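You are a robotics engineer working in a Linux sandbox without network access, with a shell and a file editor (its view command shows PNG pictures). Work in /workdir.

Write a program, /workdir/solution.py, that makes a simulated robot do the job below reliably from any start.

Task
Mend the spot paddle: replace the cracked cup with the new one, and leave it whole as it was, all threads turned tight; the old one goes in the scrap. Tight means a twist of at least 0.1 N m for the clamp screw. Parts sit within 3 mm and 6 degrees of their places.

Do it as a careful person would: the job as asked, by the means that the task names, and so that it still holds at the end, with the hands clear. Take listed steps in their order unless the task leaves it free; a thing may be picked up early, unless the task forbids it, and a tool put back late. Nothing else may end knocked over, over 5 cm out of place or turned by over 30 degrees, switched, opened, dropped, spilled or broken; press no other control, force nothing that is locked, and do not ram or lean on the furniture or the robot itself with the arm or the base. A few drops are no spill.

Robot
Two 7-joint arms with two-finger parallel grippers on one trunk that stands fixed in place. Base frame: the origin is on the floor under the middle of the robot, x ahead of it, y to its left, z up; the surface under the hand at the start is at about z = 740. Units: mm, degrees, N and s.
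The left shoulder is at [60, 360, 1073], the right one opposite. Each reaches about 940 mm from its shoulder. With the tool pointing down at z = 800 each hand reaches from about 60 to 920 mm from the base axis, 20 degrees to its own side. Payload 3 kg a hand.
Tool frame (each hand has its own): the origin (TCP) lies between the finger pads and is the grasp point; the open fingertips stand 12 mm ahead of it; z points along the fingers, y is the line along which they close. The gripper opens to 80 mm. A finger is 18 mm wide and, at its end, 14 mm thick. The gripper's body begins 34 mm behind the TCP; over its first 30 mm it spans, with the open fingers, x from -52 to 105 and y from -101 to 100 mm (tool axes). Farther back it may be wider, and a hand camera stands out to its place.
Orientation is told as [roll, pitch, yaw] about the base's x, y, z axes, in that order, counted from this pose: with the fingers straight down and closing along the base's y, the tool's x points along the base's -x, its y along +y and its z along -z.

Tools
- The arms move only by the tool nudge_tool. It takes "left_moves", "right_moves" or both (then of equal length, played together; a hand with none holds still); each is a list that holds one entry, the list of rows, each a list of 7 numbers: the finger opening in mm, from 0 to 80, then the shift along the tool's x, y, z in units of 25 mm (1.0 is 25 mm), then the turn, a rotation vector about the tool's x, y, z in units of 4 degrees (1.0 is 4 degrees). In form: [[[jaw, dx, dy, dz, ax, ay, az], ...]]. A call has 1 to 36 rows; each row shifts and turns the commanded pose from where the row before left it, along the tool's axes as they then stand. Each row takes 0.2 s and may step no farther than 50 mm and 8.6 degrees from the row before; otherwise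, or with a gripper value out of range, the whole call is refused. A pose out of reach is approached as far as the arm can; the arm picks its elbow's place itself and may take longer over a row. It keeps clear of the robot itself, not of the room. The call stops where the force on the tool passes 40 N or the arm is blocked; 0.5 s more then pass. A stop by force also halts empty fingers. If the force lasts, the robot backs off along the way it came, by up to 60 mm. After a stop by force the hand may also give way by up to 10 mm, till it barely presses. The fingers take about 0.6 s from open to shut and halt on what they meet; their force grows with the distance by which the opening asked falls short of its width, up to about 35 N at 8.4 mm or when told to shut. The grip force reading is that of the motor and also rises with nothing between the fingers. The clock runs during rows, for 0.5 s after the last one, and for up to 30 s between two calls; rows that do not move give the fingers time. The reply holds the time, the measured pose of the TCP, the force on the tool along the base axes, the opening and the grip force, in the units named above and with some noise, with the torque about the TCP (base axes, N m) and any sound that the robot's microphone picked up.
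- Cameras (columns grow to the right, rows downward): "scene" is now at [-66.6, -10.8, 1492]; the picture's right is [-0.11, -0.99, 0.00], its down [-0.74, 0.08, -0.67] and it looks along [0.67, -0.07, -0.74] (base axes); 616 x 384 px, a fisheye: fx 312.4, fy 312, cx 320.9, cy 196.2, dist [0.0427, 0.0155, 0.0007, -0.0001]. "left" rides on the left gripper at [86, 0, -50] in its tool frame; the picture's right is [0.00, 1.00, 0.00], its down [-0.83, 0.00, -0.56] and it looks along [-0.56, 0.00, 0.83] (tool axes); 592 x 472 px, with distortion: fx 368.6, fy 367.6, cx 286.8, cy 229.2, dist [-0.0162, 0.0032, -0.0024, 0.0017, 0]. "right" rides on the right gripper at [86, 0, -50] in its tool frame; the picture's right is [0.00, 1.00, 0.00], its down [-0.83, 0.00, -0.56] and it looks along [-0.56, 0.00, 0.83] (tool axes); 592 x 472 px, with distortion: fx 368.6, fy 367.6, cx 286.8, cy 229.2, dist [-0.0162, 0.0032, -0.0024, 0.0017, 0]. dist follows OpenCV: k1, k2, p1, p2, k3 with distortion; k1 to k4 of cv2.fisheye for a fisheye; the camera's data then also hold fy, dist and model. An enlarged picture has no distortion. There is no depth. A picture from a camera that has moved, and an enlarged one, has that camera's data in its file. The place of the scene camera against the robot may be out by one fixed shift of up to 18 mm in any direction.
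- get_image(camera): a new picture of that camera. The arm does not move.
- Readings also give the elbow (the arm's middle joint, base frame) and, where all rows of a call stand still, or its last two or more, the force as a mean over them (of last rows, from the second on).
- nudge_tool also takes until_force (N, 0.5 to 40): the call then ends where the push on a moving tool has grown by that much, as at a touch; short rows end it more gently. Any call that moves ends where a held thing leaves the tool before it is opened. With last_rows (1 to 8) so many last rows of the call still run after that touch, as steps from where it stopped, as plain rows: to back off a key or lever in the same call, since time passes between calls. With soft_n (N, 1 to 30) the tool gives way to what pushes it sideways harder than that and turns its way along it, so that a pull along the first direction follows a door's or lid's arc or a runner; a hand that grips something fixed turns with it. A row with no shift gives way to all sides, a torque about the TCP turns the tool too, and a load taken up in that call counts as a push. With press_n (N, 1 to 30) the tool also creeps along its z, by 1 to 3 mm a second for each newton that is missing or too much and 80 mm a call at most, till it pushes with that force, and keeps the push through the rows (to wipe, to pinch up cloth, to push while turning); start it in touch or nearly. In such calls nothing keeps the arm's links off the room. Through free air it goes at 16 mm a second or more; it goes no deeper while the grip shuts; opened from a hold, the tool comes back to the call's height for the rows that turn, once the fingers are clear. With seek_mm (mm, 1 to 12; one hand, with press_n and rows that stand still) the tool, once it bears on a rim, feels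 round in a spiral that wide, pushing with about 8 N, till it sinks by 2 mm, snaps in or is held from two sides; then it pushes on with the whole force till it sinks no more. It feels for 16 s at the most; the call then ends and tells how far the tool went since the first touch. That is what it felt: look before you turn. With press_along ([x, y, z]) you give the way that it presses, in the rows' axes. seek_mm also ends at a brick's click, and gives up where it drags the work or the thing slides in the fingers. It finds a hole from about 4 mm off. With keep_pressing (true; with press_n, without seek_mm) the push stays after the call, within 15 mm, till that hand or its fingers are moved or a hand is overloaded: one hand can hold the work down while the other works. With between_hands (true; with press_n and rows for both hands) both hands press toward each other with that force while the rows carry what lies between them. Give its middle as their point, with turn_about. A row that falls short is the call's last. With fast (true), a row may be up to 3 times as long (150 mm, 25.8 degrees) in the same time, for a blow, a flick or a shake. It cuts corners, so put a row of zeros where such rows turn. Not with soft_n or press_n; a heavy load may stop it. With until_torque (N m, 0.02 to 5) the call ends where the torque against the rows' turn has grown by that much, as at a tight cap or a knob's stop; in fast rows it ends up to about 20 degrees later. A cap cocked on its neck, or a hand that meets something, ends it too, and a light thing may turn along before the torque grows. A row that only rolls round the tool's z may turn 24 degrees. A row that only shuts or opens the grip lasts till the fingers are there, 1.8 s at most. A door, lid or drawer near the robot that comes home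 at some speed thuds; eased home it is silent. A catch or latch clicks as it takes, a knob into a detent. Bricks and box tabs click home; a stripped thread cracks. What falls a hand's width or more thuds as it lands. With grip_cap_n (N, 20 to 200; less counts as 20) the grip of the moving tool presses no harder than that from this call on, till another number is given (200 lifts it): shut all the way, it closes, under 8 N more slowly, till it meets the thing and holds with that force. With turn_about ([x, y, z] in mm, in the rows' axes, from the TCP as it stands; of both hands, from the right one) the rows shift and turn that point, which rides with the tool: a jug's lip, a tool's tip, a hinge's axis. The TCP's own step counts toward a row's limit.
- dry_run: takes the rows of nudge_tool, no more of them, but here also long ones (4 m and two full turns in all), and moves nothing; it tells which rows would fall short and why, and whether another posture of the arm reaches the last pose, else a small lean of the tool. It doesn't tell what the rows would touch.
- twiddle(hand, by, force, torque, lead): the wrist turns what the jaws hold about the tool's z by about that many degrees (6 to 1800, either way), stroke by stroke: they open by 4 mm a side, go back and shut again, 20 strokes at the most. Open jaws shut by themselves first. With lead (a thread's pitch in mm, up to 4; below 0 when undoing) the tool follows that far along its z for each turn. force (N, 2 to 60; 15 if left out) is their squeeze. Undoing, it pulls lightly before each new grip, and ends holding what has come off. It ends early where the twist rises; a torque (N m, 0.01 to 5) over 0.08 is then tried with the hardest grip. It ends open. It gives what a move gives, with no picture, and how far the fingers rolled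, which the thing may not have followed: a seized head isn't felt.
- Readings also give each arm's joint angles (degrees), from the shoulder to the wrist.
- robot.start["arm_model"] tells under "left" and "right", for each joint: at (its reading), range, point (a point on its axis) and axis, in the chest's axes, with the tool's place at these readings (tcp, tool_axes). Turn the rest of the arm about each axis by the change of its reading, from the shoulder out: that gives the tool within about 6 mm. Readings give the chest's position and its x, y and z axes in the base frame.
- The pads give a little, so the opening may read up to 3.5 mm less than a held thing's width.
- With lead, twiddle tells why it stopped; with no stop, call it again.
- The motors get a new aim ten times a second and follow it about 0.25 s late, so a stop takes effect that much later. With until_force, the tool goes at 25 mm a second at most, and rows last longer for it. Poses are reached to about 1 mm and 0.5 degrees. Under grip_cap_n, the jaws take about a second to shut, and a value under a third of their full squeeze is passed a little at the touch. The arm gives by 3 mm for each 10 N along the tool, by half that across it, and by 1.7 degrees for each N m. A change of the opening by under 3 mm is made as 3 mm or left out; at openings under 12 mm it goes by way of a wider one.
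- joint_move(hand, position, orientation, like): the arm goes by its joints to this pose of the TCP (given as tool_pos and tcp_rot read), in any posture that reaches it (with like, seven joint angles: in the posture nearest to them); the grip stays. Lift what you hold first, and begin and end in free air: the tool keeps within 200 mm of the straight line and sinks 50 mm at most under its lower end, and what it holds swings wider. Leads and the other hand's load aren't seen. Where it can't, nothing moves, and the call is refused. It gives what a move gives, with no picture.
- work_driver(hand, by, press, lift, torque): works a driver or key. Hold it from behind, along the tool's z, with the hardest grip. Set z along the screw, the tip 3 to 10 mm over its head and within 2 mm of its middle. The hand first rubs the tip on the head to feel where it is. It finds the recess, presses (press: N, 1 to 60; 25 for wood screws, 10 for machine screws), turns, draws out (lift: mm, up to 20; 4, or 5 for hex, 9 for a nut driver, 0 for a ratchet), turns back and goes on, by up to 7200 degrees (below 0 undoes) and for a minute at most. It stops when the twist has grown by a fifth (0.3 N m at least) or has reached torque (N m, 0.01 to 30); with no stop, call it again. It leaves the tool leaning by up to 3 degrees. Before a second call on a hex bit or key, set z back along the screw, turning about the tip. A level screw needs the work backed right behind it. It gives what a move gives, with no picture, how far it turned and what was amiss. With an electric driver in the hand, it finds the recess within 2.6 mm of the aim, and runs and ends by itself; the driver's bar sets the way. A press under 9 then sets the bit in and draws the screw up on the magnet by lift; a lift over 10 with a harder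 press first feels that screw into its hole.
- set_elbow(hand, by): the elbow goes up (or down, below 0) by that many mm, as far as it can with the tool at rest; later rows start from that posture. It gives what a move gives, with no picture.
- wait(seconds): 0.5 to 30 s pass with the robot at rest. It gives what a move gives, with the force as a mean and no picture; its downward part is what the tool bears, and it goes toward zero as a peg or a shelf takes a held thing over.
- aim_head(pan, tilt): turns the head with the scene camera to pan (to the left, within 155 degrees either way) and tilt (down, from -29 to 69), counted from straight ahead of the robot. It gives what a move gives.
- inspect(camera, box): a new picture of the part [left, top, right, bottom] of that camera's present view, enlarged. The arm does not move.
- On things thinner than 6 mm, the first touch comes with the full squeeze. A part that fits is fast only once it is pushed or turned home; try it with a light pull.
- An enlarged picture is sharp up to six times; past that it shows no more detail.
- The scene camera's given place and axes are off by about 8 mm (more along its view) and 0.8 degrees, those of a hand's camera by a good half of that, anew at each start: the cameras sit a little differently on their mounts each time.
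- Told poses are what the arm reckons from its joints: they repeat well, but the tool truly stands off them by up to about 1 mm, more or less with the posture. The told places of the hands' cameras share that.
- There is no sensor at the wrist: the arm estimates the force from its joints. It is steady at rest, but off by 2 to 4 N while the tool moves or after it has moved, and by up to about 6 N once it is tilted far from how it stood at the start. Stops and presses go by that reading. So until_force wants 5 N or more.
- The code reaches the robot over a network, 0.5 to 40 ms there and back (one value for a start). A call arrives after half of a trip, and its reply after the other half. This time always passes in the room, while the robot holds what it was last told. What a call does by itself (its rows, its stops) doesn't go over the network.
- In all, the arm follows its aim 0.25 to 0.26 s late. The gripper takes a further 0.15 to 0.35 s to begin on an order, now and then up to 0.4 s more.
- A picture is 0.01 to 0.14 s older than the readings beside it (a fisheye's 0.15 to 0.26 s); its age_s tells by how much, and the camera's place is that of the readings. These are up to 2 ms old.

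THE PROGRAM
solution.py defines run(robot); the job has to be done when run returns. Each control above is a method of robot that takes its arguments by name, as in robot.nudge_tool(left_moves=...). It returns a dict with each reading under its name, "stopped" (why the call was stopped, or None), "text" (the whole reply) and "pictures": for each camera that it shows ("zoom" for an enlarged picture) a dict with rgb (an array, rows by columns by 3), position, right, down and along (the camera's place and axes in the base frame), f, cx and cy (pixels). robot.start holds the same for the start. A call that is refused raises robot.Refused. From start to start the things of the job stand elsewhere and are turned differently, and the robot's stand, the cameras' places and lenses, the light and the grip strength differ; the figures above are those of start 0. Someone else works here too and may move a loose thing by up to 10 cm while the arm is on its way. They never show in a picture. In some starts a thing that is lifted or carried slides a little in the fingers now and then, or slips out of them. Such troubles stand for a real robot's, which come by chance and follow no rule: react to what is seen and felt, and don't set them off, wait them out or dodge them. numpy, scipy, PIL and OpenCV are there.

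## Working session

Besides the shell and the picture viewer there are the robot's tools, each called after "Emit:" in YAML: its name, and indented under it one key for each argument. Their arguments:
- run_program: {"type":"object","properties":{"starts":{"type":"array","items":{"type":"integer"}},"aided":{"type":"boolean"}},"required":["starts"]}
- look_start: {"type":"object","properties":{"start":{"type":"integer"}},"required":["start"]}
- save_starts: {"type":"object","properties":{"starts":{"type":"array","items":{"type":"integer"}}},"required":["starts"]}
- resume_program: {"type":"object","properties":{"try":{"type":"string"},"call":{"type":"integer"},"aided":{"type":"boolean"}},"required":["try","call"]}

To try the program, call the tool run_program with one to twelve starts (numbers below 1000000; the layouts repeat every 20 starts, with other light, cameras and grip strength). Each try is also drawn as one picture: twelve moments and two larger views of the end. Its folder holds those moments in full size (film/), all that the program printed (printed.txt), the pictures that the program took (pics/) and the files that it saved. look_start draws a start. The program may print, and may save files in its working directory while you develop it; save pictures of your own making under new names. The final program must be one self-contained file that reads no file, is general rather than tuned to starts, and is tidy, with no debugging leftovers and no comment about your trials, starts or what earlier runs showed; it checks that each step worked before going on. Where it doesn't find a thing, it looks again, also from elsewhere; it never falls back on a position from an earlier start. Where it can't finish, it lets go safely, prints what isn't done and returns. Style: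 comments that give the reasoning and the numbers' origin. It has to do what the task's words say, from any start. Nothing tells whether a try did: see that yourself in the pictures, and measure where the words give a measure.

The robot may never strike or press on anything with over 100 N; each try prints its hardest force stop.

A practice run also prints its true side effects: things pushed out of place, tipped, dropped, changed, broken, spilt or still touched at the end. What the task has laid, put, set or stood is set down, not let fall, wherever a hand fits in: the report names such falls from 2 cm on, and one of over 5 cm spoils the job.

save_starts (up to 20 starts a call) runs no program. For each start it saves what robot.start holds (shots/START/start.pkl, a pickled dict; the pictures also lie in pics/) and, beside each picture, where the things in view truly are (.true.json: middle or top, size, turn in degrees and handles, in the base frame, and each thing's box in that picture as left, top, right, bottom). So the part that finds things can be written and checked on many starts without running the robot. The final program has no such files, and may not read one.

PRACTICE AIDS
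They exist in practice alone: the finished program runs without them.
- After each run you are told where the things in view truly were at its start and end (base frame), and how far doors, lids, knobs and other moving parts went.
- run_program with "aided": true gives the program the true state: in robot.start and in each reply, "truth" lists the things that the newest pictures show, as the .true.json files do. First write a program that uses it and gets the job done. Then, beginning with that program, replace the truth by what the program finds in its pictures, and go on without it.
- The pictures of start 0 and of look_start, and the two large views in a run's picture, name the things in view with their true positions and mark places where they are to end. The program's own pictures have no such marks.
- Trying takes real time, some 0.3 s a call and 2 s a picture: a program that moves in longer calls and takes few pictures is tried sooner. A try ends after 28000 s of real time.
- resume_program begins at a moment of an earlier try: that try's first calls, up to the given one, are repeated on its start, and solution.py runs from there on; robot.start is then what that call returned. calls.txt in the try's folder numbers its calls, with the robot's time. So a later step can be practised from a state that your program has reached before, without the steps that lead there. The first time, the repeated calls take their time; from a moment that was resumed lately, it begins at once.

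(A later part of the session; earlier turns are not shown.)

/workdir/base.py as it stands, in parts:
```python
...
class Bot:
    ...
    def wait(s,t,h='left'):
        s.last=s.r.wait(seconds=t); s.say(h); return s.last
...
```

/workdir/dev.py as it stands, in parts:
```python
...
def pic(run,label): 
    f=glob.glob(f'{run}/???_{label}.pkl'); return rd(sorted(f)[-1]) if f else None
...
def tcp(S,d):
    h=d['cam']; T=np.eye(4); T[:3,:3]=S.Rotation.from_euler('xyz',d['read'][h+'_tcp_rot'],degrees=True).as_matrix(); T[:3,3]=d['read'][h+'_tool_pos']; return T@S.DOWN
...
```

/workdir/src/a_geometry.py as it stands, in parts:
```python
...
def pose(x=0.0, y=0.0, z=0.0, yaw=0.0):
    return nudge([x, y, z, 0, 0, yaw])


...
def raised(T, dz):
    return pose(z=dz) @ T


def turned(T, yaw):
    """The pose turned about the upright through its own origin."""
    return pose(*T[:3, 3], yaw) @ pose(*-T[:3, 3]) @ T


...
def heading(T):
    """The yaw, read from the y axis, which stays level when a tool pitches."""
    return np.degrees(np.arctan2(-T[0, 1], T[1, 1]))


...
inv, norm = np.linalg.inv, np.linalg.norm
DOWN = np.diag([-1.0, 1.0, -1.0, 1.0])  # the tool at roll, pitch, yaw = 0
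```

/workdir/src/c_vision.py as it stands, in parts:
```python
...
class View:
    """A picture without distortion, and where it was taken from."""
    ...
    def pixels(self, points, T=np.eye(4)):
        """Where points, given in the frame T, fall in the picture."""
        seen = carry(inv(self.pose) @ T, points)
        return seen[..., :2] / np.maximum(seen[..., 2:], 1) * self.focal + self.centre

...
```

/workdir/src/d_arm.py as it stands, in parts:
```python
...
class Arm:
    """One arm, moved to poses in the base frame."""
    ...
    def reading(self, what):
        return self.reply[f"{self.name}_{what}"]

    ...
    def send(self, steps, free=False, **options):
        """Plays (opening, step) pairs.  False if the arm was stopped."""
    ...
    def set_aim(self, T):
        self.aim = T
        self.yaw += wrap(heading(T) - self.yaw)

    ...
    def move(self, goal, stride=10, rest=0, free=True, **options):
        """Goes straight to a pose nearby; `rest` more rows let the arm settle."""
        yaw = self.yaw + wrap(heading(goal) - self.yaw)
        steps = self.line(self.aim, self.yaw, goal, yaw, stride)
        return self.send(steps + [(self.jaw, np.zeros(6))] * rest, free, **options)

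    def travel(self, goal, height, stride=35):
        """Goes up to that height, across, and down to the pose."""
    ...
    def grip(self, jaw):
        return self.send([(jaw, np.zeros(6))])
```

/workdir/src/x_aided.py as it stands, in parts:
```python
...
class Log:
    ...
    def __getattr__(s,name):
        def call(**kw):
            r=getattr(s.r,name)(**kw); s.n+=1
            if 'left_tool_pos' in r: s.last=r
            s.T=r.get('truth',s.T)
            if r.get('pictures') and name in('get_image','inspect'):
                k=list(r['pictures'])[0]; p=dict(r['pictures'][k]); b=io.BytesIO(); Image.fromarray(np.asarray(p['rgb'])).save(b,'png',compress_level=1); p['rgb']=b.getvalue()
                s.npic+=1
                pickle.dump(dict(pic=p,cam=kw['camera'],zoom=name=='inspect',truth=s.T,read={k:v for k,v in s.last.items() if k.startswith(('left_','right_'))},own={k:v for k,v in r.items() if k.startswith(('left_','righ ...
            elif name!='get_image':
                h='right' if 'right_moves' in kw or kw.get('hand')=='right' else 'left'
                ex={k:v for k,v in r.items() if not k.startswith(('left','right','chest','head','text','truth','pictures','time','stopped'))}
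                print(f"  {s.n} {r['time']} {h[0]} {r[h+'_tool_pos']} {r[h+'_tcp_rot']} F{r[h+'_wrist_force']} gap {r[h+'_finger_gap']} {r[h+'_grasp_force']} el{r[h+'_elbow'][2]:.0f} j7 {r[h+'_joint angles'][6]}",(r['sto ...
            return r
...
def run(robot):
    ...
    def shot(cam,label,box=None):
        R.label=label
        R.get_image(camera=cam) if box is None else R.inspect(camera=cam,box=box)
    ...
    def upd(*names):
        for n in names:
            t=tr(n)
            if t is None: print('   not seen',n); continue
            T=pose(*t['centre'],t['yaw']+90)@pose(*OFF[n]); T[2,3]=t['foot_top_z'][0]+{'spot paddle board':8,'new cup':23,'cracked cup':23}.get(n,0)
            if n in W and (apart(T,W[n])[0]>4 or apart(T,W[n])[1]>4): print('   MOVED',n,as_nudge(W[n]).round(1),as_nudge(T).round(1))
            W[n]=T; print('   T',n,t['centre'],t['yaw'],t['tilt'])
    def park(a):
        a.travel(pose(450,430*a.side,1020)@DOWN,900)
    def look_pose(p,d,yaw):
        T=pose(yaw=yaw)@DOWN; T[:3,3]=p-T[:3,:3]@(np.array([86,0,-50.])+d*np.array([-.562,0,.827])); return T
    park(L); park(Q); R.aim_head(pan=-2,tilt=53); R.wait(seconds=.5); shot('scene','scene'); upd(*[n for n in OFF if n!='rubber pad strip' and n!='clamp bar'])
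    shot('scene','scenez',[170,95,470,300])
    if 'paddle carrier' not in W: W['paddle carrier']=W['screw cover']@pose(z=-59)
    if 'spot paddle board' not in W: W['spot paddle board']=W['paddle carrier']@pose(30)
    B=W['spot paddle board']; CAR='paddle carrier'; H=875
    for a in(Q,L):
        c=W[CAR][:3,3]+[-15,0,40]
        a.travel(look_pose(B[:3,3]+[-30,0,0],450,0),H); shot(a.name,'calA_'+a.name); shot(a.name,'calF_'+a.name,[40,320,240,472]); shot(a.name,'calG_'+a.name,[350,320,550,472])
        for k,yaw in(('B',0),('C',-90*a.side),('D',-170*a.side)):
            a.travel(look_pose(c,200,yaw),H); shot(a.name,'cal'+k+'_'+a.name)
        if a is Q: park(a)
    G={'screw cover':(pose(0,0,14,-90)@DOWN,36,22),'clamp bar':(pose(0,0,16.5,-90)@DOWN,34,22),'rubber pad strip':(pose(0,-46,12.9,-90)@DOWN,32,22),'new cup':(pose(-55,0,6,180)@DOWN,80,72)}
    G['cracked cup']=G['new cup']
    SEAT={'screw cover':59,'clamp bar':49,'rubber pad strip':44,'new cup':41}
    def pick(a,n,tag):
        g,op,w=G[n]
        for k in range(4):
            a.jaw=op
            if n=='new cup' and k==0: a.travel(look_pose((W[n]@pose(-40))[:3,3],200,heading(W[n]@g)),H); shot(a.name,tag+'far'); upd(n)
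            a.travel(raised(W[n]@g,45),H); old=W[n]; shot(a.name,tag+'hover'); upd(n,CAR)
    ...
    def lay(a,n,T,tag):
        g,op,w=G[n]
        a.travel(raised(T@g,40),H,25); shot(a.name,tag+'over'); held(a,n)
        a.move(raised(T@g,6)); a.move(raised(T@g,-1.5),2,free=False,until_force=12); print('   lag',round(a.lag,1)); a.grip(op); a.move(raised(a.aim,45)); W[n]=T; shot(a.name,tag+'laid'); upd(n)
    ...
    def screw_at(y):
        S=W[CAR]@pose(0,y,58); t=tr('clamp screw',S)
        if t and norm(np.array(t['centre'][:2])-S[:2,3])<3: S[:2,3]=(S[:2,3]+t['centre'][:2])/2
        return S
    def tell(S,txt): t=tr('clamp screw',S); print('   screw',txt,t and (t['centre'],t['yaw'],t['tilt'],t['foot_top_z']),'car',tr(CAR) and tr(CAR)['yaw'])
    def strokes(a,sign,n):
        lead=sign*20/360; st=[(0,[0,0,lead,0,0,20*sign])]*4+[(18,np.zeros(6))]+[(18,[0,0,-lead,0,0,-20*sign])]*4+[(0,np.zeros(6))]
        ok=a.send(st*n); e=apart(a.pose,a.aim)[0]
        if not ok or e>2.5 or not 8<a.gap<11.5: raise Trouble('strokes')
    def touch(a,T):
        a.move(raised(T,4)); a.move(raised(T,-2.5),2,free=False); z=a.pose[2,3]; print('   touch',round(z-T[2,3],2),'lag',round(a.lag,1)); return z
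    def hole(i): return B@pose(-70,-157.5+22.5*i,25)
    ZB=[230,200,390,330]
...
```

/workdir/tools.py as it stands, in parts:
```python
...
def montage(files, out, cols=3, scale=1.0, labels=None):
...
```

```bash
cd /workdir; python - <<'E'
s=open('src/x_aided.py').read()
head=s[:s.index("    park(L); park(Q); R.aim_head")]
head=head.replace("F{r[h+'_wrist_force']}","F{r[h+'_wrist_force']} M{r[h+'_wrist_torque']}")
mid=s[s.index("    G={'screw cover'"):s.index("    def hole(i)")]
body='''
    H=875; CAR='paddle carrier'
    R.T=robot.start['truth']; upd('screw cover'); W[CAR]=W['screw cover']@pose(z=-59); B=W[CAR]@pose(30)
    def side_look(p,d,az):
        # camera axis level, looking along azimuth az, camera above the tool
        al=np.array([np.cos(np.radians(az)),np.sin(np.radians(az)),0]); C=np.eye(4); C[:3,:3]=np.c_[np.cross([0,0,1],al),[0,0,1],al]; C[:3,3]=p-d*al
        M=np.eye(4); M[:3,:3]=Rotation.from_matrix(np.c_[[0,1,0],[-.827,0,-.562],[-.562,0,.827]]).as_matrix(); M[:3,3]=[86,0,-50]
        return C@inv(M)
    if robot.start['left_tool_pos'][0]>0:
        park(L); park(Q)
        P=np.array([450,150,1000.])
        Q.travel(side_look(P+[0,0,50],330,90),1000)
        for yaw in(0,-90,-180):
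            for jaw in(80,22):
                L.jaw=jaw; L.travel(pose(*P,yaw)@DOWN,1000); L.grip(jaw); R.wait(seconds=.5); shot('right',f'hand{yaw}_{jaw}')
        park(Q)
'''+mid+'''
    pick(L,'screw cover','cover'); lay(L,'screw cover',B@pose(-110,117,0,90),'cover'); park(L)
    a=Q; a.jaw=18; y=36
    a.travel(raised(screw_at(y)@pose(0,0,12,90)@DOWN,40),H); shot('right','hover'); S=screw_at(y)
    T=S@pose(0,0,12,50)@DOWN; z=touch(a,T); T[2,3]=z+0.9; a.move(raised(T,2),2,free=False); a.move(T,2); a.grip(0)
    strokes(a,-1,3); tell(S,'undone')
    a.grip(18); a.move(S@pose(0,0,T[2,3]-S[2,3],130)@DOWN); a.grip(0)
    Z=np.zeros(6); lead=20/360
    for k in range(7):
        a.send([(0,[0,0,lead,0,0,20])]*4+[(0,Z)]*3); m=[a.reading('wrist_torque')[2]]; y0=heading(a.pose)
        a.send([(0,Z)]*3); m.append(a.reading('wrist_torque')[2]); y1=heading(a.pose)
        a.grip(18); a.send([(18,Z)]*3); m.append(a.reading('wrist_torque')[2]); print('TWIST',k,m,round(y0,2),round(y1,2),round(heading(a.pose),2)); tell(S,k)
        a.send([(18,[0,0,-lead,0,0,-20])]*4+[(0,Z)])
    a.grip(18); a.move(raised(a.aim,40))
'''
open('solution.py','w').write(open('src/a_geometry.py').read()+open('src/d_arm.py').read()+head+body)
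E
```

```text
(no output)
```

Emit:
run_program:
  starts: [100]
  aided: true

```text
start 100: the program ran to its end; ended at 158 s after 96 calls; force stops 0; side effects: none; picture: runs/025_start100/film.png
truly, at the start (base frame, mm): new cup middle [595.0, 250.0, 765.0], turned -90.0 degrees; rubber pad strip middle [455.0, 50.0, 794.0], turned -90.0 degrees; clamp bar middle [455.0, 50.0, 801.0], turned -90.0 degrees; screw cover middle [455.0, 50.0, 813.0], turned -90.0 degrees; cracked cup middle [414.0, 50.0, 783.0], turned -90.0 degrees; scrap top [575.0, -90.0, 752.0], turned -90.0 degrees; red scrap tray middle [575.0, -90.0, 760.0], turned -90.0 degrees; cross screwdriver middle [435.0, -208.0, 763.0], turned 0.0 degrees; spot paddle leaflet middle [786.0, 60.0, 873.0], turned -86.0 degrees; paddle carrier middle [427.0, 50.0, 780.0], turned -90.0 degrees; spot paddle board middle [485.0, 50.0, 756.0], turned -90.0 degrees; grey sorting bin middle [950.0, -345.0, 767.0], turned -90.0 degrees
truly, at the end (base frame, mm): new cup middle [595.0, 250.0, 765.0], turned -90.0 degrees; rubber pad strip middle [454.0, 50.0, 794.0], turned -90.0 degrees; clamp bar middle [454.0, 50.0, 801.0], turned -90.0 degrees; clamp screw middle [454.0, 86.0, 796.0], turned -95.0 degrees; clamp screw middle [455.0, 14.0, 796.0], turned -90.0 degrees; screw cover middle [377.0, 165.0, 754.0], turned 0.0 degrees; cracked cup middle [414.0, 50.0, 783.0], turned -90.0 degrees; scrap top [575.0, -90.0, 752.0], turned -90.0 degrees; paddle carrier middle [426.0, 50.0, 780.0], turned -90.0 degrees; spot paddle board middle [485.0, 50.0, 756.0], turned -90.0 degrees; red scrap tray middle [575.0, -90.0, 760.0], turned -90.0 degrees; cross screwdriver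 middle [435.0, -208.0, 763.0], turned 0.0 degrees; spot paddle leaflet middle [786.0, 60.0, 873.0], turned -86.0 degrees
9.5] [-0.3, 0.0, 130.1] F[0.1, -0.9, -0.4] M[0.08, -0.12, 0.08] gap 9.1 36.2 el1297 j7 -66.4  
  80 133.5 r [455.1, 86.4, 819.2] [0.0, -0.1, 50.0] F[0.1, -0.1, -0.8] M[0.2, -0.08, 0.04] gap 8.8 36.7 el1303 j7 4.5  
  81 134.6 r [455.1, 86.4, 819.2] [0.0, -0.1, 50.0] F[0.6, -0.7, -0.9] M[0.21, -0.08, 0.12] gap 8.8 35.6 el1303 j7 4.4  
  82 135.8 r [455.1, 86.4, 819.2] [0.0, -0.1, 50.0] F[0.2, -0.5, -0.9] M[0.22, -0.09, 0.03] gap 17.7 0.0 el1303 j7 4.4  
  83 136.9 r [455.1, 86.4, 819.2] [0.0, -0.1, 50.0] F[0.3, -0.5, -0.9] M[0.21, -0.08, 0.03] gap 17.7 0.0 el1303 j7 4.4  
TWIST 4 [0.04, 0.12, 0.03] 50.0 50.0 50.0
   screw 4 ([454.0, 86.0, 796.0], -94.0, 0, [783.0, 810.0]) car -90.0
  84 139.6 r [454.9, 86.1, 819.7] [0.0, 0.3, 130.2] F[-1.2, -0.4, -0.8] M[0.09, -0.16, 0.06] gap 9.1 35.6 el1296 j7 -65.8  
  85 141.6 r [454.5, 86.1, 819.3] [0.1, -0.1, 50.1] F[-1.4, -1.2, -0.9] M[0.08, 0.01, 0.06] gap 8.8 35.6 el1303 j7 4.7  
  86 142.7 r [454.5, 86.1, 819.3] [0.1, -0.1, 50.1] F[-1.3, -1.2, -0.8] M[0.0, -0.02, 0.01] gap 8.8 35.9 el1303 j7 4.7  
  87 143.9 r [455.4, 86.5, 819.4] [0.1, -0.1, 50.1] F[-0.3, -0.3, -1.2] M[0.13, -0.2, -0.01] gap 17.7 0.1 el1303 j7 4.6  
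  88 145.0 r [455.4, 86.5, 819.4] [0.1, -0.1, 50.1] F[-0.2, -0.4, -1.0] M[0.14, -0.19, -0.01] gap 17.7 0.1 el1303 j7 4.6  
TWIST 5 [0.06, 0.01, -0.01] 50.1 50.1 50.1
   screw 5 ([454.0, 86.0, 796.0], -94.0, 0, [783.0, 810.0]) car -90.0
  89 147.3 r [455.3, 86.1, 819.6] [-0.2, 0.3, 130.2] F[0.8, 0.9, 0.0] M[0.05, -0.11, 0.09] gap 9.1 35.6 el1297 j7 -66.3  
  90 149.3 r [454.5, 86.3, 819.2] [0.1, -0.1, 50.1] F[-1.1, -0.1, -1.1] M[0.22, -0.11, 0.1] gap 8.8 36.1 el1303 j7 4.2  
  91 150.4 r [454.5, 86.3, 819.2] [0.1, -0.1, 50.2] F[-1.1, -0.2, -1.1] M[0.18, -0.14, 0.14] gap 8.8 36.8 el1303 j7 4.2  
  92 151.6 r [454.5, 86.3, 819.2] [0.1, -0.1, 50.2] F[-0.3, -0.6, -1.1] M[0.26, -0.09, 0.07] gap 17.7 0.1 el1303 j7 4.2  
  93 152.7 r [454.5, 86.3, 819.2] [0.1, -0.1, 50.2] F[-0.4, -0.4, -1.1] M[0.24, -0.1, 0.06] gap 17.7 0.1 el1303 j7 4.2  
TWIST 6 [0.1, 0.14, 0.06] 50.1 50.2 50.2
   screw 6 ([454.0, 86.0, 796.0], -95.0, 0, [783.0, 810.0]) car -90.0
  94 155.0 r [454.5, 86.4, 820.2] [0.1, 0.1, 130.1] F[-0.4, 0.2, 0.9] M[0.13, -0.1, 0.08] gap 9.1 35.8 el1296 j7 -65.9  
  95 156.5 r [454.5, 86.4, 820.2] [0.1, 0.1, 130.1] F[0.8, -0.3, -0.3] M[0.13, -0.09, 0.07] gap 17.9 0.1 el1296 j7 -65.9  
  96 158.0 r [454.9, 86.0, 860.1] [0.1, 0.1, 130.0] F[0.2, 1.0, -1.2] M[0.16, -0.11, -0.06] gap 17.9 0.0 el1316 j7 -67.9
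```

```bash
cd /workdir; grep -E "TWIST|   screw" runs/025_start100/printed.txt; python - <<'E'
from dims import *
import cv2
ims=[]
for yaw in(0,-90,-180):
  for jaw in(80,22):
    d=pic('runs/025_start100',f'hand{yaw}_{jaw}'); v=View(d['pic']); im=cv2.resize(v.rgb.clip(0,255).astype('uint8'),None,fx=1.5,fy=1.5,interpolation=cv2.INTER_CUBIC)
    d['cam']='left'; T=tcp(S,d)
    for a in range(-140,141,20):
      for z in range(-134,27,20):
        P=np.array([[a,0,z]] if yaw!=-90 else [[0,a,z]],float); u=v.pixels(P,T)[0]*1.5+.25
        cv2.circle(im,tuple(u.round().astype(int)),3 if a==0 or z==-34 else 2,(255,0,0) if a==0 or z==-34 else (0,255,0),-1)
    ims.append(im[150:620,120:760])
montage(ims[:4]+ims[5:],'tmp/m.png',3,1,['0_80','0_22','-90_80','-90_22','-180_22'])
E
```

```text
   screw undone ([455.0, 86.0, 797.0], 134.0, 0, [783.0, 810.0]) car -90.0
TWIST 0 [0.16, 0.16, 0.1] 49.6 49.6 50.1
   screw 0 ([455.0, 86.0, 797.0], 54.0, 0, [783.0, 810.0]) car -90.0
TWIST 1 [-0.03, -0.03, -0.03] 50.1 50.2 50.2
   screw 1 ([455.0, 86.0, 797.0], -25.0, 0, [783.0, 810.0]) car -90.0
TWIST 2 [-0.01, 0.02, -0.03] 50.2 50.2 50.2
   screw 2 ([455.0, 86.0, 796.0], -93.0, 0, [783.0, 810.0]) car -90.0
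TWIST 3 [0.08, 0.01, 0.03] 49.9 50.0 50.0
   screw 3 ([454.0, 86.0, 796.0], -94.0, 0, [783.0, 810.0]) car -90.0
TWIST 4 [0.04, 0.12, 0.03] 50.0 50.0 50.0
   screw 4 ([454.0, 86.0, 796.0], -94.0, 0, [783.0, 810.0]) car -90.0
TWIST 5 [0.06, 0.01, -0.01] 50.1 50.1 50.1
   screw 5 ([454.0, 86.0, 796.0], -94.0, 0, [783.0, 810.0]) car -90.0
TWIST 6 [0.1, 0.14, 0.06] 50.1 50.2 50.2
   screw 6 ([454.0, 86.0, 796.0], -95.0, 0, [783.0, 810.0]) car -90.0
```

View /workdir/tmp/m.png

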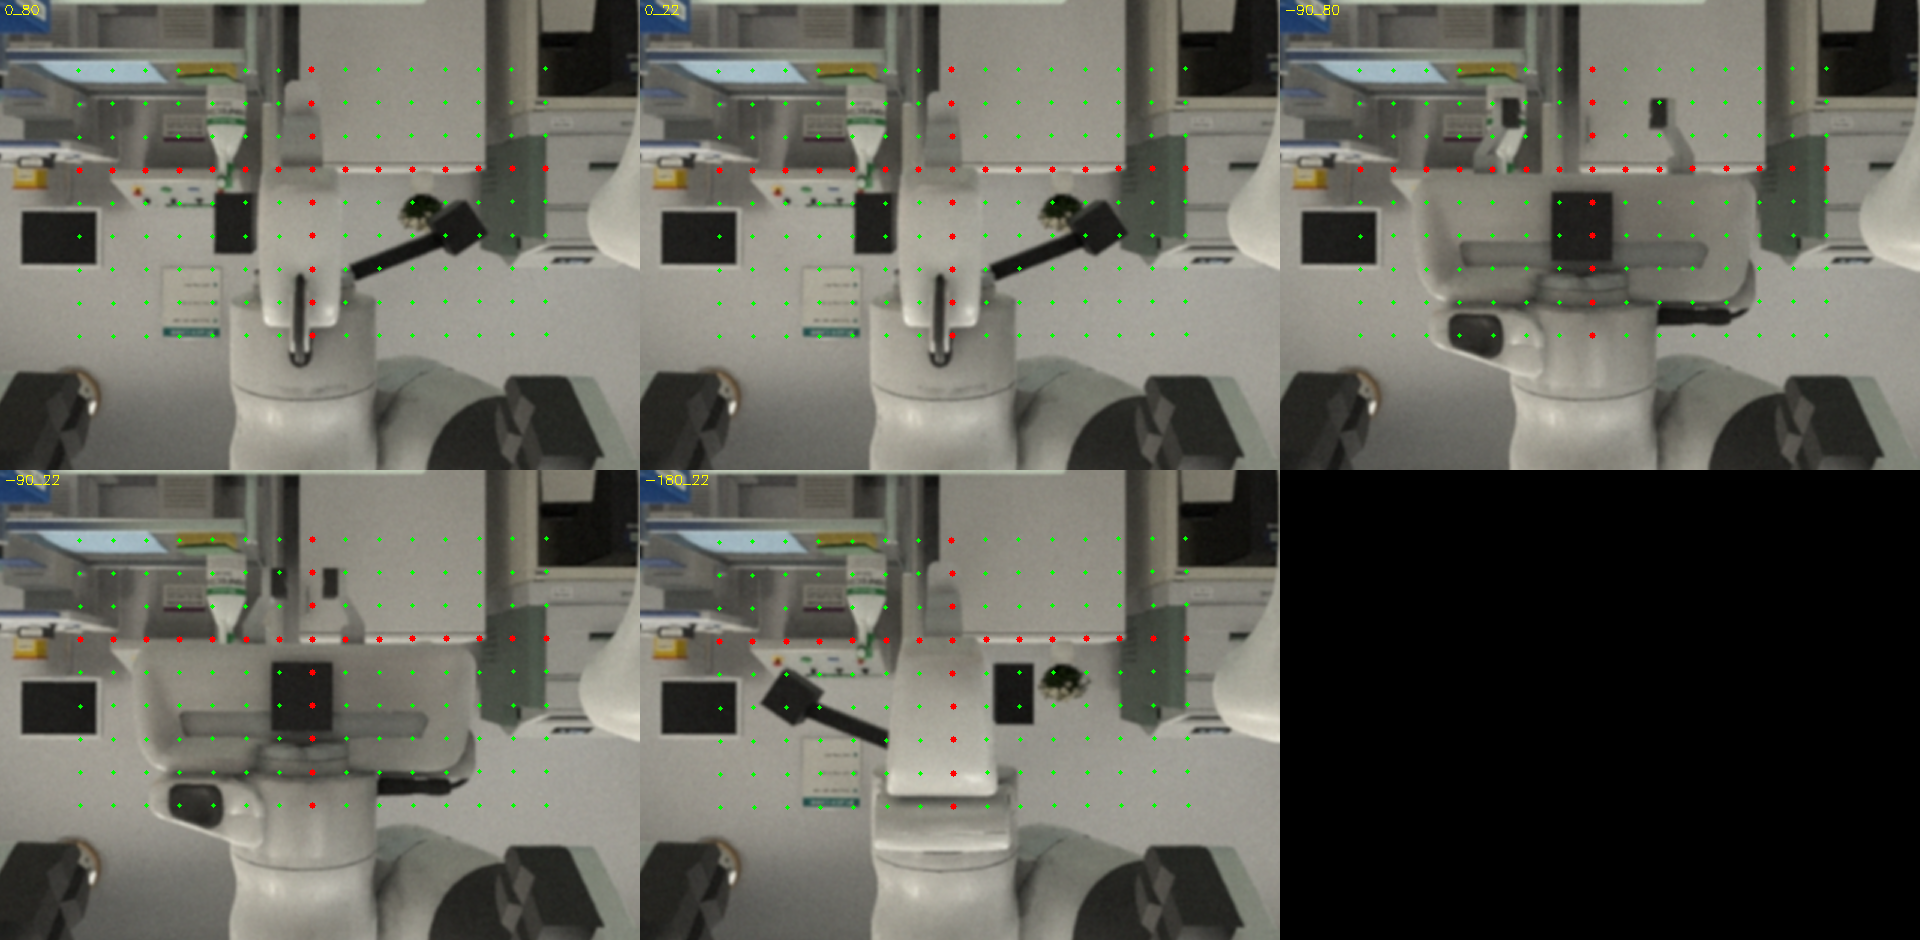

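```bash
cd /workdir; tail -4 runs/025_start100/calls.txt | cut -c1-150; cat src/a_geometry.py src/d_arm.py > solution.py; cat >> solution.py <<'E'
def run(robot):
    a=Arm(robot,'right'); a.jaw=18; T=raised(a.pose,-0.5); 
    def tw(by,tq,force=35):
        a.move(T,2); r=robot.twiddle(hand='right',by=by,force=force,torque=tq,lead=1 if by>0 else -1); a.reply=r; a.set_aim(a.pose)
        t=[t for t in r.get('truth',[]) if t['name']=='clamp screw' and t['centre'][1]>60]
        print(by,tq,r['time'],r['right_tool_pos'],r['right_tcp_rot'],r['right_finger_gap'],t and t[0]['yaw'],'|',r['stopped'],{k:v for k,v in r.items() if not k.startswith(('left','right','chest','head','text','truth','pictures','time','stopped'))})
    tw(45,.12); tw(45,.12); tw(45,.2); tw(45,.1)
    a.move(T,2); a.move(turned(T,-80),2); a.grip(0); lead=-20/360
    a.send(([(0,[0,0,lead,0,0,-20])]*4+[(18,np.zeros(6))]+[(18,[0,0,-lead,0,0,20])]*4+[(0,np.zeros(6))])*2); a.grip(18)
    for i in range(6): tw(45,.12)
    a.move(raised(a.aim,40))
E
```

```text
93 152.7 s nudge_tool
94 155.0 s nudge_tool
95 156.5 s nudge_tool
96 158.0 s nudge_tool
```

Emit:
resume_program:
  try: "025_start100"
  call: 95
  aided: true

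```text
start 100: the program ran to its end; ended at 293 s after 26 calls; force stops 0; side effects: none; picture: runs/026_start100/film.png
truly, at the start (base frame, mm): new cup middle [595.0, 250.0, 765.0], turned -90.0 degrees; rubber pad strip middle [455.0, 50.0, 794.0], turned -90.0 degrees; clamp bar middle [455.0, 50.0, 801.0], turned -90.0 degrees; screw cover middle [455.0, 50.0, 813.0], turned -90.0 degrees; cracked cup middle [414.0, 50.0, 783.0], turned -90.0 degrees; scrap top [575.0, -90.0, 752.0], turned -90.0 degrees; red scrap tray middle [575.0, -90.0, 760.0], turned -90.0 degrees; cross screwdriver middle [435.0, -208.0, 763.0], turned 0.0 degrees; spot paddle leaflet middle [786.0, 60.0, 873.0], turned -86.0 degrees; paddle carrier middle [427.0, 50.0, 780.0], turned -90.0 degrees; spot paddle board middle [485.0, 50.0, 756.0], turned -90.0 degrees; grey sorting bin middle [950.0, -345.0, 767.0], turned -90.0 degrees
truly, at the end (base frame, mm): new cup middle [595.0, 250.0, 765.0], turned -90.0 degrees; rubber pad strip middle [454.0, 50.0, 794.0], turned -90.0 degrees; clamp bar middle [454.0, 50.0, 801.0], turned -90.0 degrees; clamp screw middle [454.0, 86.0, 796.0], turned -89.0 degrees; clamp screw middle [454.0, 14.0, 796.0], turned -90.0 degrees; screw cover middle [377.0, 165.0, 754.0], turned 0.0 degrees; cracked cup middle [414.0, 50.0, 783.0], turned -90.0 degrees; scrap top [575.0, -90.0, 752.0], turned -90.0 degrees; paddle carrier middle [426.0, 50.0, 780.0], turned -90.0 degrees; spot paddle board middle [485.0, 50.0, 756.0], turned -90.0 degrees; red scrap tray middle [575.0, -90.0, 760.0], turned -90.0 degrees; cross screwdriver middle [435.0, -208.0, 763.0], turned 0.0 degrees; spot paddle leaflet middle [786.0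, 60.0, 873.0], turned -86.0 degrees
45 0.12 170.3 [454.6, 86.1, 819.1] [-0.1, 0.0, 107.0] 16.9 [] | the twist at the wrist rose to the torque asked for {'fingers rolled': 21.0, 'strokes': 2}
45 0.12 184.2 [454.8, 85.7, 820.0] [0.1, 0.3, 105.6] 16.1 [] | the twist at the wrist rose to the torque asked for {'fingers rolled': 19.0, 'strokes': 2}
45 0.2 192.3 [453.5, 86.2, 819.4] [-0.1, -0.1, 85.0] 16.4 [] | None {'fingers rolled': 45.0, 'strokes': 1}
45 0.1 207.2 [454.7, 86.4, 819.2] [0.1, 0.2, 107.1] 16.9 [] | the twist at the wrist rose to the torque asked for {'fingers rolled': 20.0, 'strokes': 2}
45 0.12 229.6 [454.5, 86.4, 819.9] [0.0, -0.2, 84.8] 16.1 [] | None {'fingers rolled': 45.0, 'strokes': 1}
45 0.12 238.0 [454.6, 86.0, 819.4] [0.2, 0.3, 85.3] 17.2 [] | None {'fingers rolled': 45.0, 'strokes': 1}
45 0.12 251.6 [454.3, 86.5, 819.9] [0.1, 0.4, 117.8] 16.9 [] | the twist at the wrist rose to the torque asked for {'fingers rolled': 11.0, 'strokes': 2}
45 0.12 264.8 [454.9, 86.0, 820.0] [0.0, 0.0, 113.1] 16.1 [] | the twist at the wrist rose to the torque asked for {'fingers rolled': 10.0, 'strokes': 2}
45 0.12 278.3 [454.5, 86.5, 820.0] [-0.1, 0.0, 109.8] 16.1 [] | the twist at the wrist rose to the torque asked for {'fingers rolled': 11.0, 'strokes': 2}
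45 0.12 291.5 [453.8, 87.9, 819.6] [0.0, 0.0, 110.9] 16.1 [] | the twist at the wrist rose to the torque asked for {'fingers rolled': 10.0, 'strokes': 2}
```

```bash
cd /workdir; for r in runs/023_start100 runs/024_start106 runs/024_start105; do echo $r; grep -n -B9 -A7 -E "snap" $r/printed.txt | cut -c1-190 | tail -17; done; grep -h -E "passe|force" runs/024_*/printed.txt | grep -v "has grown\|grew" | cut -c1-210 | head -24
```

```text
runs/023_start100
343-   lag -2.1 [748.0, 811.0]
344-  277 668.3 l [376.2, 154.4, 773.0] [0.1, 0.2, -0.1] F[1.2, -0.9, -0.6] gap 21.3 35.8 el1342 j7 71.3  
345-   lag -2.2 [748.0, 811.0]
346-  278 670.1 l [375.9, 154.5, 803.1] [0.1, 0.2, -0.1] F[0.5, 0.2, -1.0] gap 21.3 36.3 el1363 j7 61.1  
347-  279 674.8 l [453.9, 50.2, 847.2] [0.0, 0.1, -90.1] F[-0.6, 0.1, 0.2] gap 21.3 35.6 el1326 j7 -21.6  
348-   held screw cover ([454.0, 51.0, 837.0], -90.0, 2) expected [453.9  50.2 840.2] 21.3
349-   T paddle carrier [426.0, 50.0, 780.0] -90.0 0
350-  281 676.4 l [454.1, 50.2, 827.2] [0.0, 0.1, -90.1] F[1.6, -1.5, 0.6] gap 21.3 36.1 el1315 j7 -19.5  
351-   held screw cover ([455.0, 51.0, 817.0], -90.0, 2) expected [454.1  50.2 820.2] 21.3
352:  283 678.0 l [453.2, 49.4, 822.8] [-0.2, 0.0, -90.2] F[-0.5, -1.7, 12.0] gap 21.3 36.1 el1310 j7 -18.7  {'heard': 'snap'}
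353-   seat 2.8 lag 4.8
354-  284 679.0 l [453.3, 49.4, 822.7] [-0.2, 0.1, -90.1] F[-1.1, 0.8, 18.3] gap 21.3 36.2 el1310 j7 -18.6  
355-   seat 2.7 lag 6.7 [807.0, 819.0]
356-  285 679.9 l [453.3, 49.4, 822.7] [-0.1, 0.1, -90.1] F[-2.6, 2.4, 24.6] gap 21.3 35.7 el1310 j7 -18.5  
357-   seat 2.7 lag 8.7 [807.0, 819.0]
358-  286 680.8 l [453.3, 49.3, 822.6] [0.0, 0.1, -90.1] F[-3.0, 2.9, 27.3] gap 21.3 36.3 el1311 j7 -18.4  
359-   seat 2.6 lag 10.6 [807.0, 819.0]
runs/024_start106
334-   T paddle carrier [427.0, -50.0, 780.0] -90.0 0
335-  273 665.3 l [455.2, -50.4, 829.4] [0.1, -0.2, -90.0] F[1.1, -2.1, 0.8] gap 21.2 33.2 el1304 j7 -21.4  
336-   held screw cover ([455.0, -51.0, 821.0], -90.0, 0) expected [455.2 -50.4 821.4] 21.2
337-  275 667.1 l [455.6, -50.2, 822.0] [0.2, -0.1, -90.0] F[0.9, -0.5, 4.6] gap 21.2 32.9 el1300 j7 -20.8  
338-   seat 1.0 lag 3.0
339-  276 668.1 l [455.6, -50.2, 821.9] [0.2, -0.1, -90.0] F[0.0, 0.9, 9.1] gap 21.2 33.3 el1300 j7 -20.8  
340-   seat 0.9 lag 4.9 [808.0, 820.0]
341-  277 669.0 l [455.7, -50.2, 821.7] [0.3, -0.2, -90.0] F[-1.1, 2.4, 13.4] gap 21.2 32.7 el1300 j7 -20.8  
342-   seat 0.7 lag 6.7 [807.0, 820.0]
343:  278 669.9 l [455.6, -49.7, 821.0] [0.2, -0.1, -90.0] F[-2.0, 4.4, 17.3] gap 21.2 32.5 el1299 j7 -20.8  {'heard': 'snap'}
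344-   seat 0.0 lag 8.0 [807.0, 819.0]
345-  279 671.5 l [455.6, -49.7, 821.0] [0.2, -0.1, -90.0] F[2.2, 0.2, 0.0] gap 21.2 32.7 el1300 j7 -20.8  
346-  280 672.4 l [454.4, -50.4, 821.0] [0.2, -0.1, -90.0] F[0.2, 0.7, -1.1] gap 36.0 0.1 el1300 j7 -20.7  
347-  281 674.3 l [454.9, -50.0, 866.0] [0.2, -0.1, -90.0] F[1.0, -1.4, -0.5] gap 36.0 0.1 el1323 j7 -24.2  
348-   T screw cover [455.0, -50.0, 813.0] -90.0 0
349-   T paddle carrier [427.0, -50.0, 780.0] -90.0 0
350-  283 678.9 l [450.6, 430.0, 1019.5] [0.1, 0.1, 0.0] F[0.0, -2.2, -1.6] gap 36.0 0.0 el1392 j7 -19.7  
runs/024_start105
  71 167.3 r [464.7, -185.4, 786.3] [0.0, -0.1, 90.2] F[0.3, 0.7, -0.4] gap 9.3 30.1 el1329 j7 -33.1 stopped in row 14 (right hand): the force on the tool changed by as much as was asked; the 
  162 365.8 l [449.5, -50.2, 810.8] [0.0, 0.2, -179.9] F[-0.1, -0.4, 0.4] gap 71.4 30.3 el1258 j7 -97.8 stopped in row 10 (left hand): the force on the tool changed by as much as was asked; the  
  71 168.0 r [365.0, -135.2, 786.6] [-0.1, 0.0, 90.0] F[0.2, 0.3, -0.5] gap 9.1 28.2 el1351 j7 -18.7 stopped in row 14 (right hand): the force on the tool changed by as much as was asked; the 
  240 550.4 r [404.6, -37.6, 822.6] [0.0, -0.2, 130.0] F[-0.4, 0.9, -1.0] gap 9.6 27.9 el1333 j7 -57.0 stopped in row 12 (right hand): the force on the tool changed by as much as was asked; the 
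  254 625.7 r [403.8, -37.9, 819.1] [0.1, 0.2, 130.1] F[-0.3, 1.4, -1.7] gap 9.4 28.0 el1333 j7 -56.7 stopped in row 10 (right hand): the force on the tool passed its limit at 40 N (the readin {'stops so far': 
  207 434.5 r [505.5, -63.4, 823.5] [-0.1, -0.2, 129.7] F[0.9, 1.0, -1.2] gap 9.1 35.0 el1308 j7 -68.4 stopped in row 12 (right hand): the force on the tool changed by as much as was asked; the 
  240 547.4 r [504.7, -135.4, 823.1] [0.0, 0.1, 129.9] F[-0.1, 0.0, 1.3] gap 9.1 34.8 el1324 j7 -73.8 stopped in row 12 (right hand): the force on the tool changed by as much as was asked; the 
  253 610.6 r [504.1, -135.8, 819.3] [0.0, -0.2, 130.1] F[1.2, 0.4, -0.6] gap 9.1 34.6 el1322 j7 -74.0 stopped in row 10 (right hand): the force on the tool passed its limit at 40 N (the readin {'stops so far':
  98 264.1 r [364.6, -230.0, 785.6] [0.1, 0.1, 90.0] F[-1.8, -0.5, 0.9] gap 9.5 32.7 el1366 j7 -36.2 stopped in row 14 (right hand): the force on the tool changed by as much as was asked; the 
  193 415.9 l [404.1, -49.5, 827.5] [0.2, 0.0, -89.7] F[-0.7, 0.9, 1.3] gap 20.9 33.2 el1310 j7 -67.4 stopped in row 6 (left hand): the force on the tool changed by as much as was asked; the c 
  208 442.1 r [404.7, -14.4, 822.9] [0.2, 0.1, 130.1] F[-1.3, 1.1, 2.6] gap 9.2 32.8 el1328 j7 -55.6 stopped in row 12 (right hand): the force on the tool changed by as much as was asked; the 
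  241 555.9 r [403.9, -86.0, 822.0] [0.0, 0.1, 129.9] F[-0.7, 1.3, 0.4] gap 9.5 32.7 el1350 j7 -63.3 stopped in row 12 (right hand): the force on the tool changed by as much as was asked; the 
  276 674.3 l [404.3, -49.5, 828.1] [-0.1, -0.1, -90.1] F[1.2, 1.7, 1.3] gap 21.2 32.7 el1308 j7 -69.1 stopped in row 4 (left hand): the force on the tool changed by as much as was asked; the c 
  113 288.4 l [420.6, 139.1, 772.1] [0.1, 0.1, -90.2] F[0.5, -0.7, -0.3] gap 20.8 32.7 el1328 j7 -22.4 stopped in row 4 (left hand): the force on the tool changed by as much as was asked; the c 
  207 437.3 r [454.7, -14.2, 823.5] [-0.2, -0.2, 130.0] F[0.0, -0.2, 0.2] gap 9.2 32.7 el1307 j7 -58.3 stopped in row 12 (right hand): the force on the tool changed by as much as was asked; the 
  240 548.6 r [455.1, -86.0, 823.8] [0.1, 0.3, 130.0] F[0.0, -1.6, 0.5] gap 9.0 32.9 el1326 j7 -63.0 stopped in row 12 (right hand): the force on the tool changed by as much as was asked; the 
  98 259.5 r [415.2, -180.4, 786.1] [-0.1, 0.1, 89.9] F[-1.0, -1.6, 2.7] gap 9.2 39.6 el1341 j7 -25.0 stopped in row 14 (right hand): the force on the tool passed its limit at 40 N (the readin {'stops so far': 
  99 260.2 r [415.1, -180.3, 786.4] [-0.1, 0.1, 89.9] F[-0.5, -0.6, 0.5] gap 19.2 0.1 el1341 j7 -25.1 stopped in row 1 (right hand): the force on the tool passed its limit at 55 N (the reading {'stops so far': 
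  207 432.9 r [504.9, -64.2, 822.8] [-0.1, 0.2, 129.8] F[-0.6, 0.5, 1.6] gap 9.5 36.7 el1304 j7 -66.4 stopped in row 12 (right hand): the force on the tool changed by as much as was asked; the 
  240 546.4 r [505.1, -136.3, 822.8] [-0.2, 0.1, 129.8] F[0.0, 0.6, 0.4] gap 9.5 36.8 el1320 j7 -72.0 stopped in row 12 (right hand): the force on the tool changed by as much as was asked; the 
  275 665.0 l [505.4, -101.6, 825.2] [0.1, 0.2, -90.8] F[-2.9, 0.3, 1.5] gap 21.3 37.2 el1272 j7 -29.4 stopped in row 5 (left hand): the force on the tool changed by as much as was asked; the c 
  99 260.9 r [414.9, -180.4, 786.0] [0.3, 0.0, 89.8] F[0.7, 1.0, -1.1] gap 19.2 0.0 el1340 j7 -25.5 stopped in row 1 (right hand): the force on the tool passed its limit at 40 N (the reading {'stops so far': '1
  71 166.3 r [365.2, -184.9, 785.8] [-0.1, 0.1, 90.2] F[-1.6, 0.1, 3.1] gap 9.5 29.3 el1362 j7 -31.3 stopped in row 14 (right hand): the force on the tool changed by as much as was asked; the 
  98 259.8 r [364.5, -230.5, 785.8] [0.0, 0.2, 89.8] F[-0.9, 1.8, 1.0] gap 9.2 30.0 el1366 j7 -33.7 stopped in row 14 (right hand): the force on the tool passed its limit at 40 N (the readin {'stops so far': '1
```

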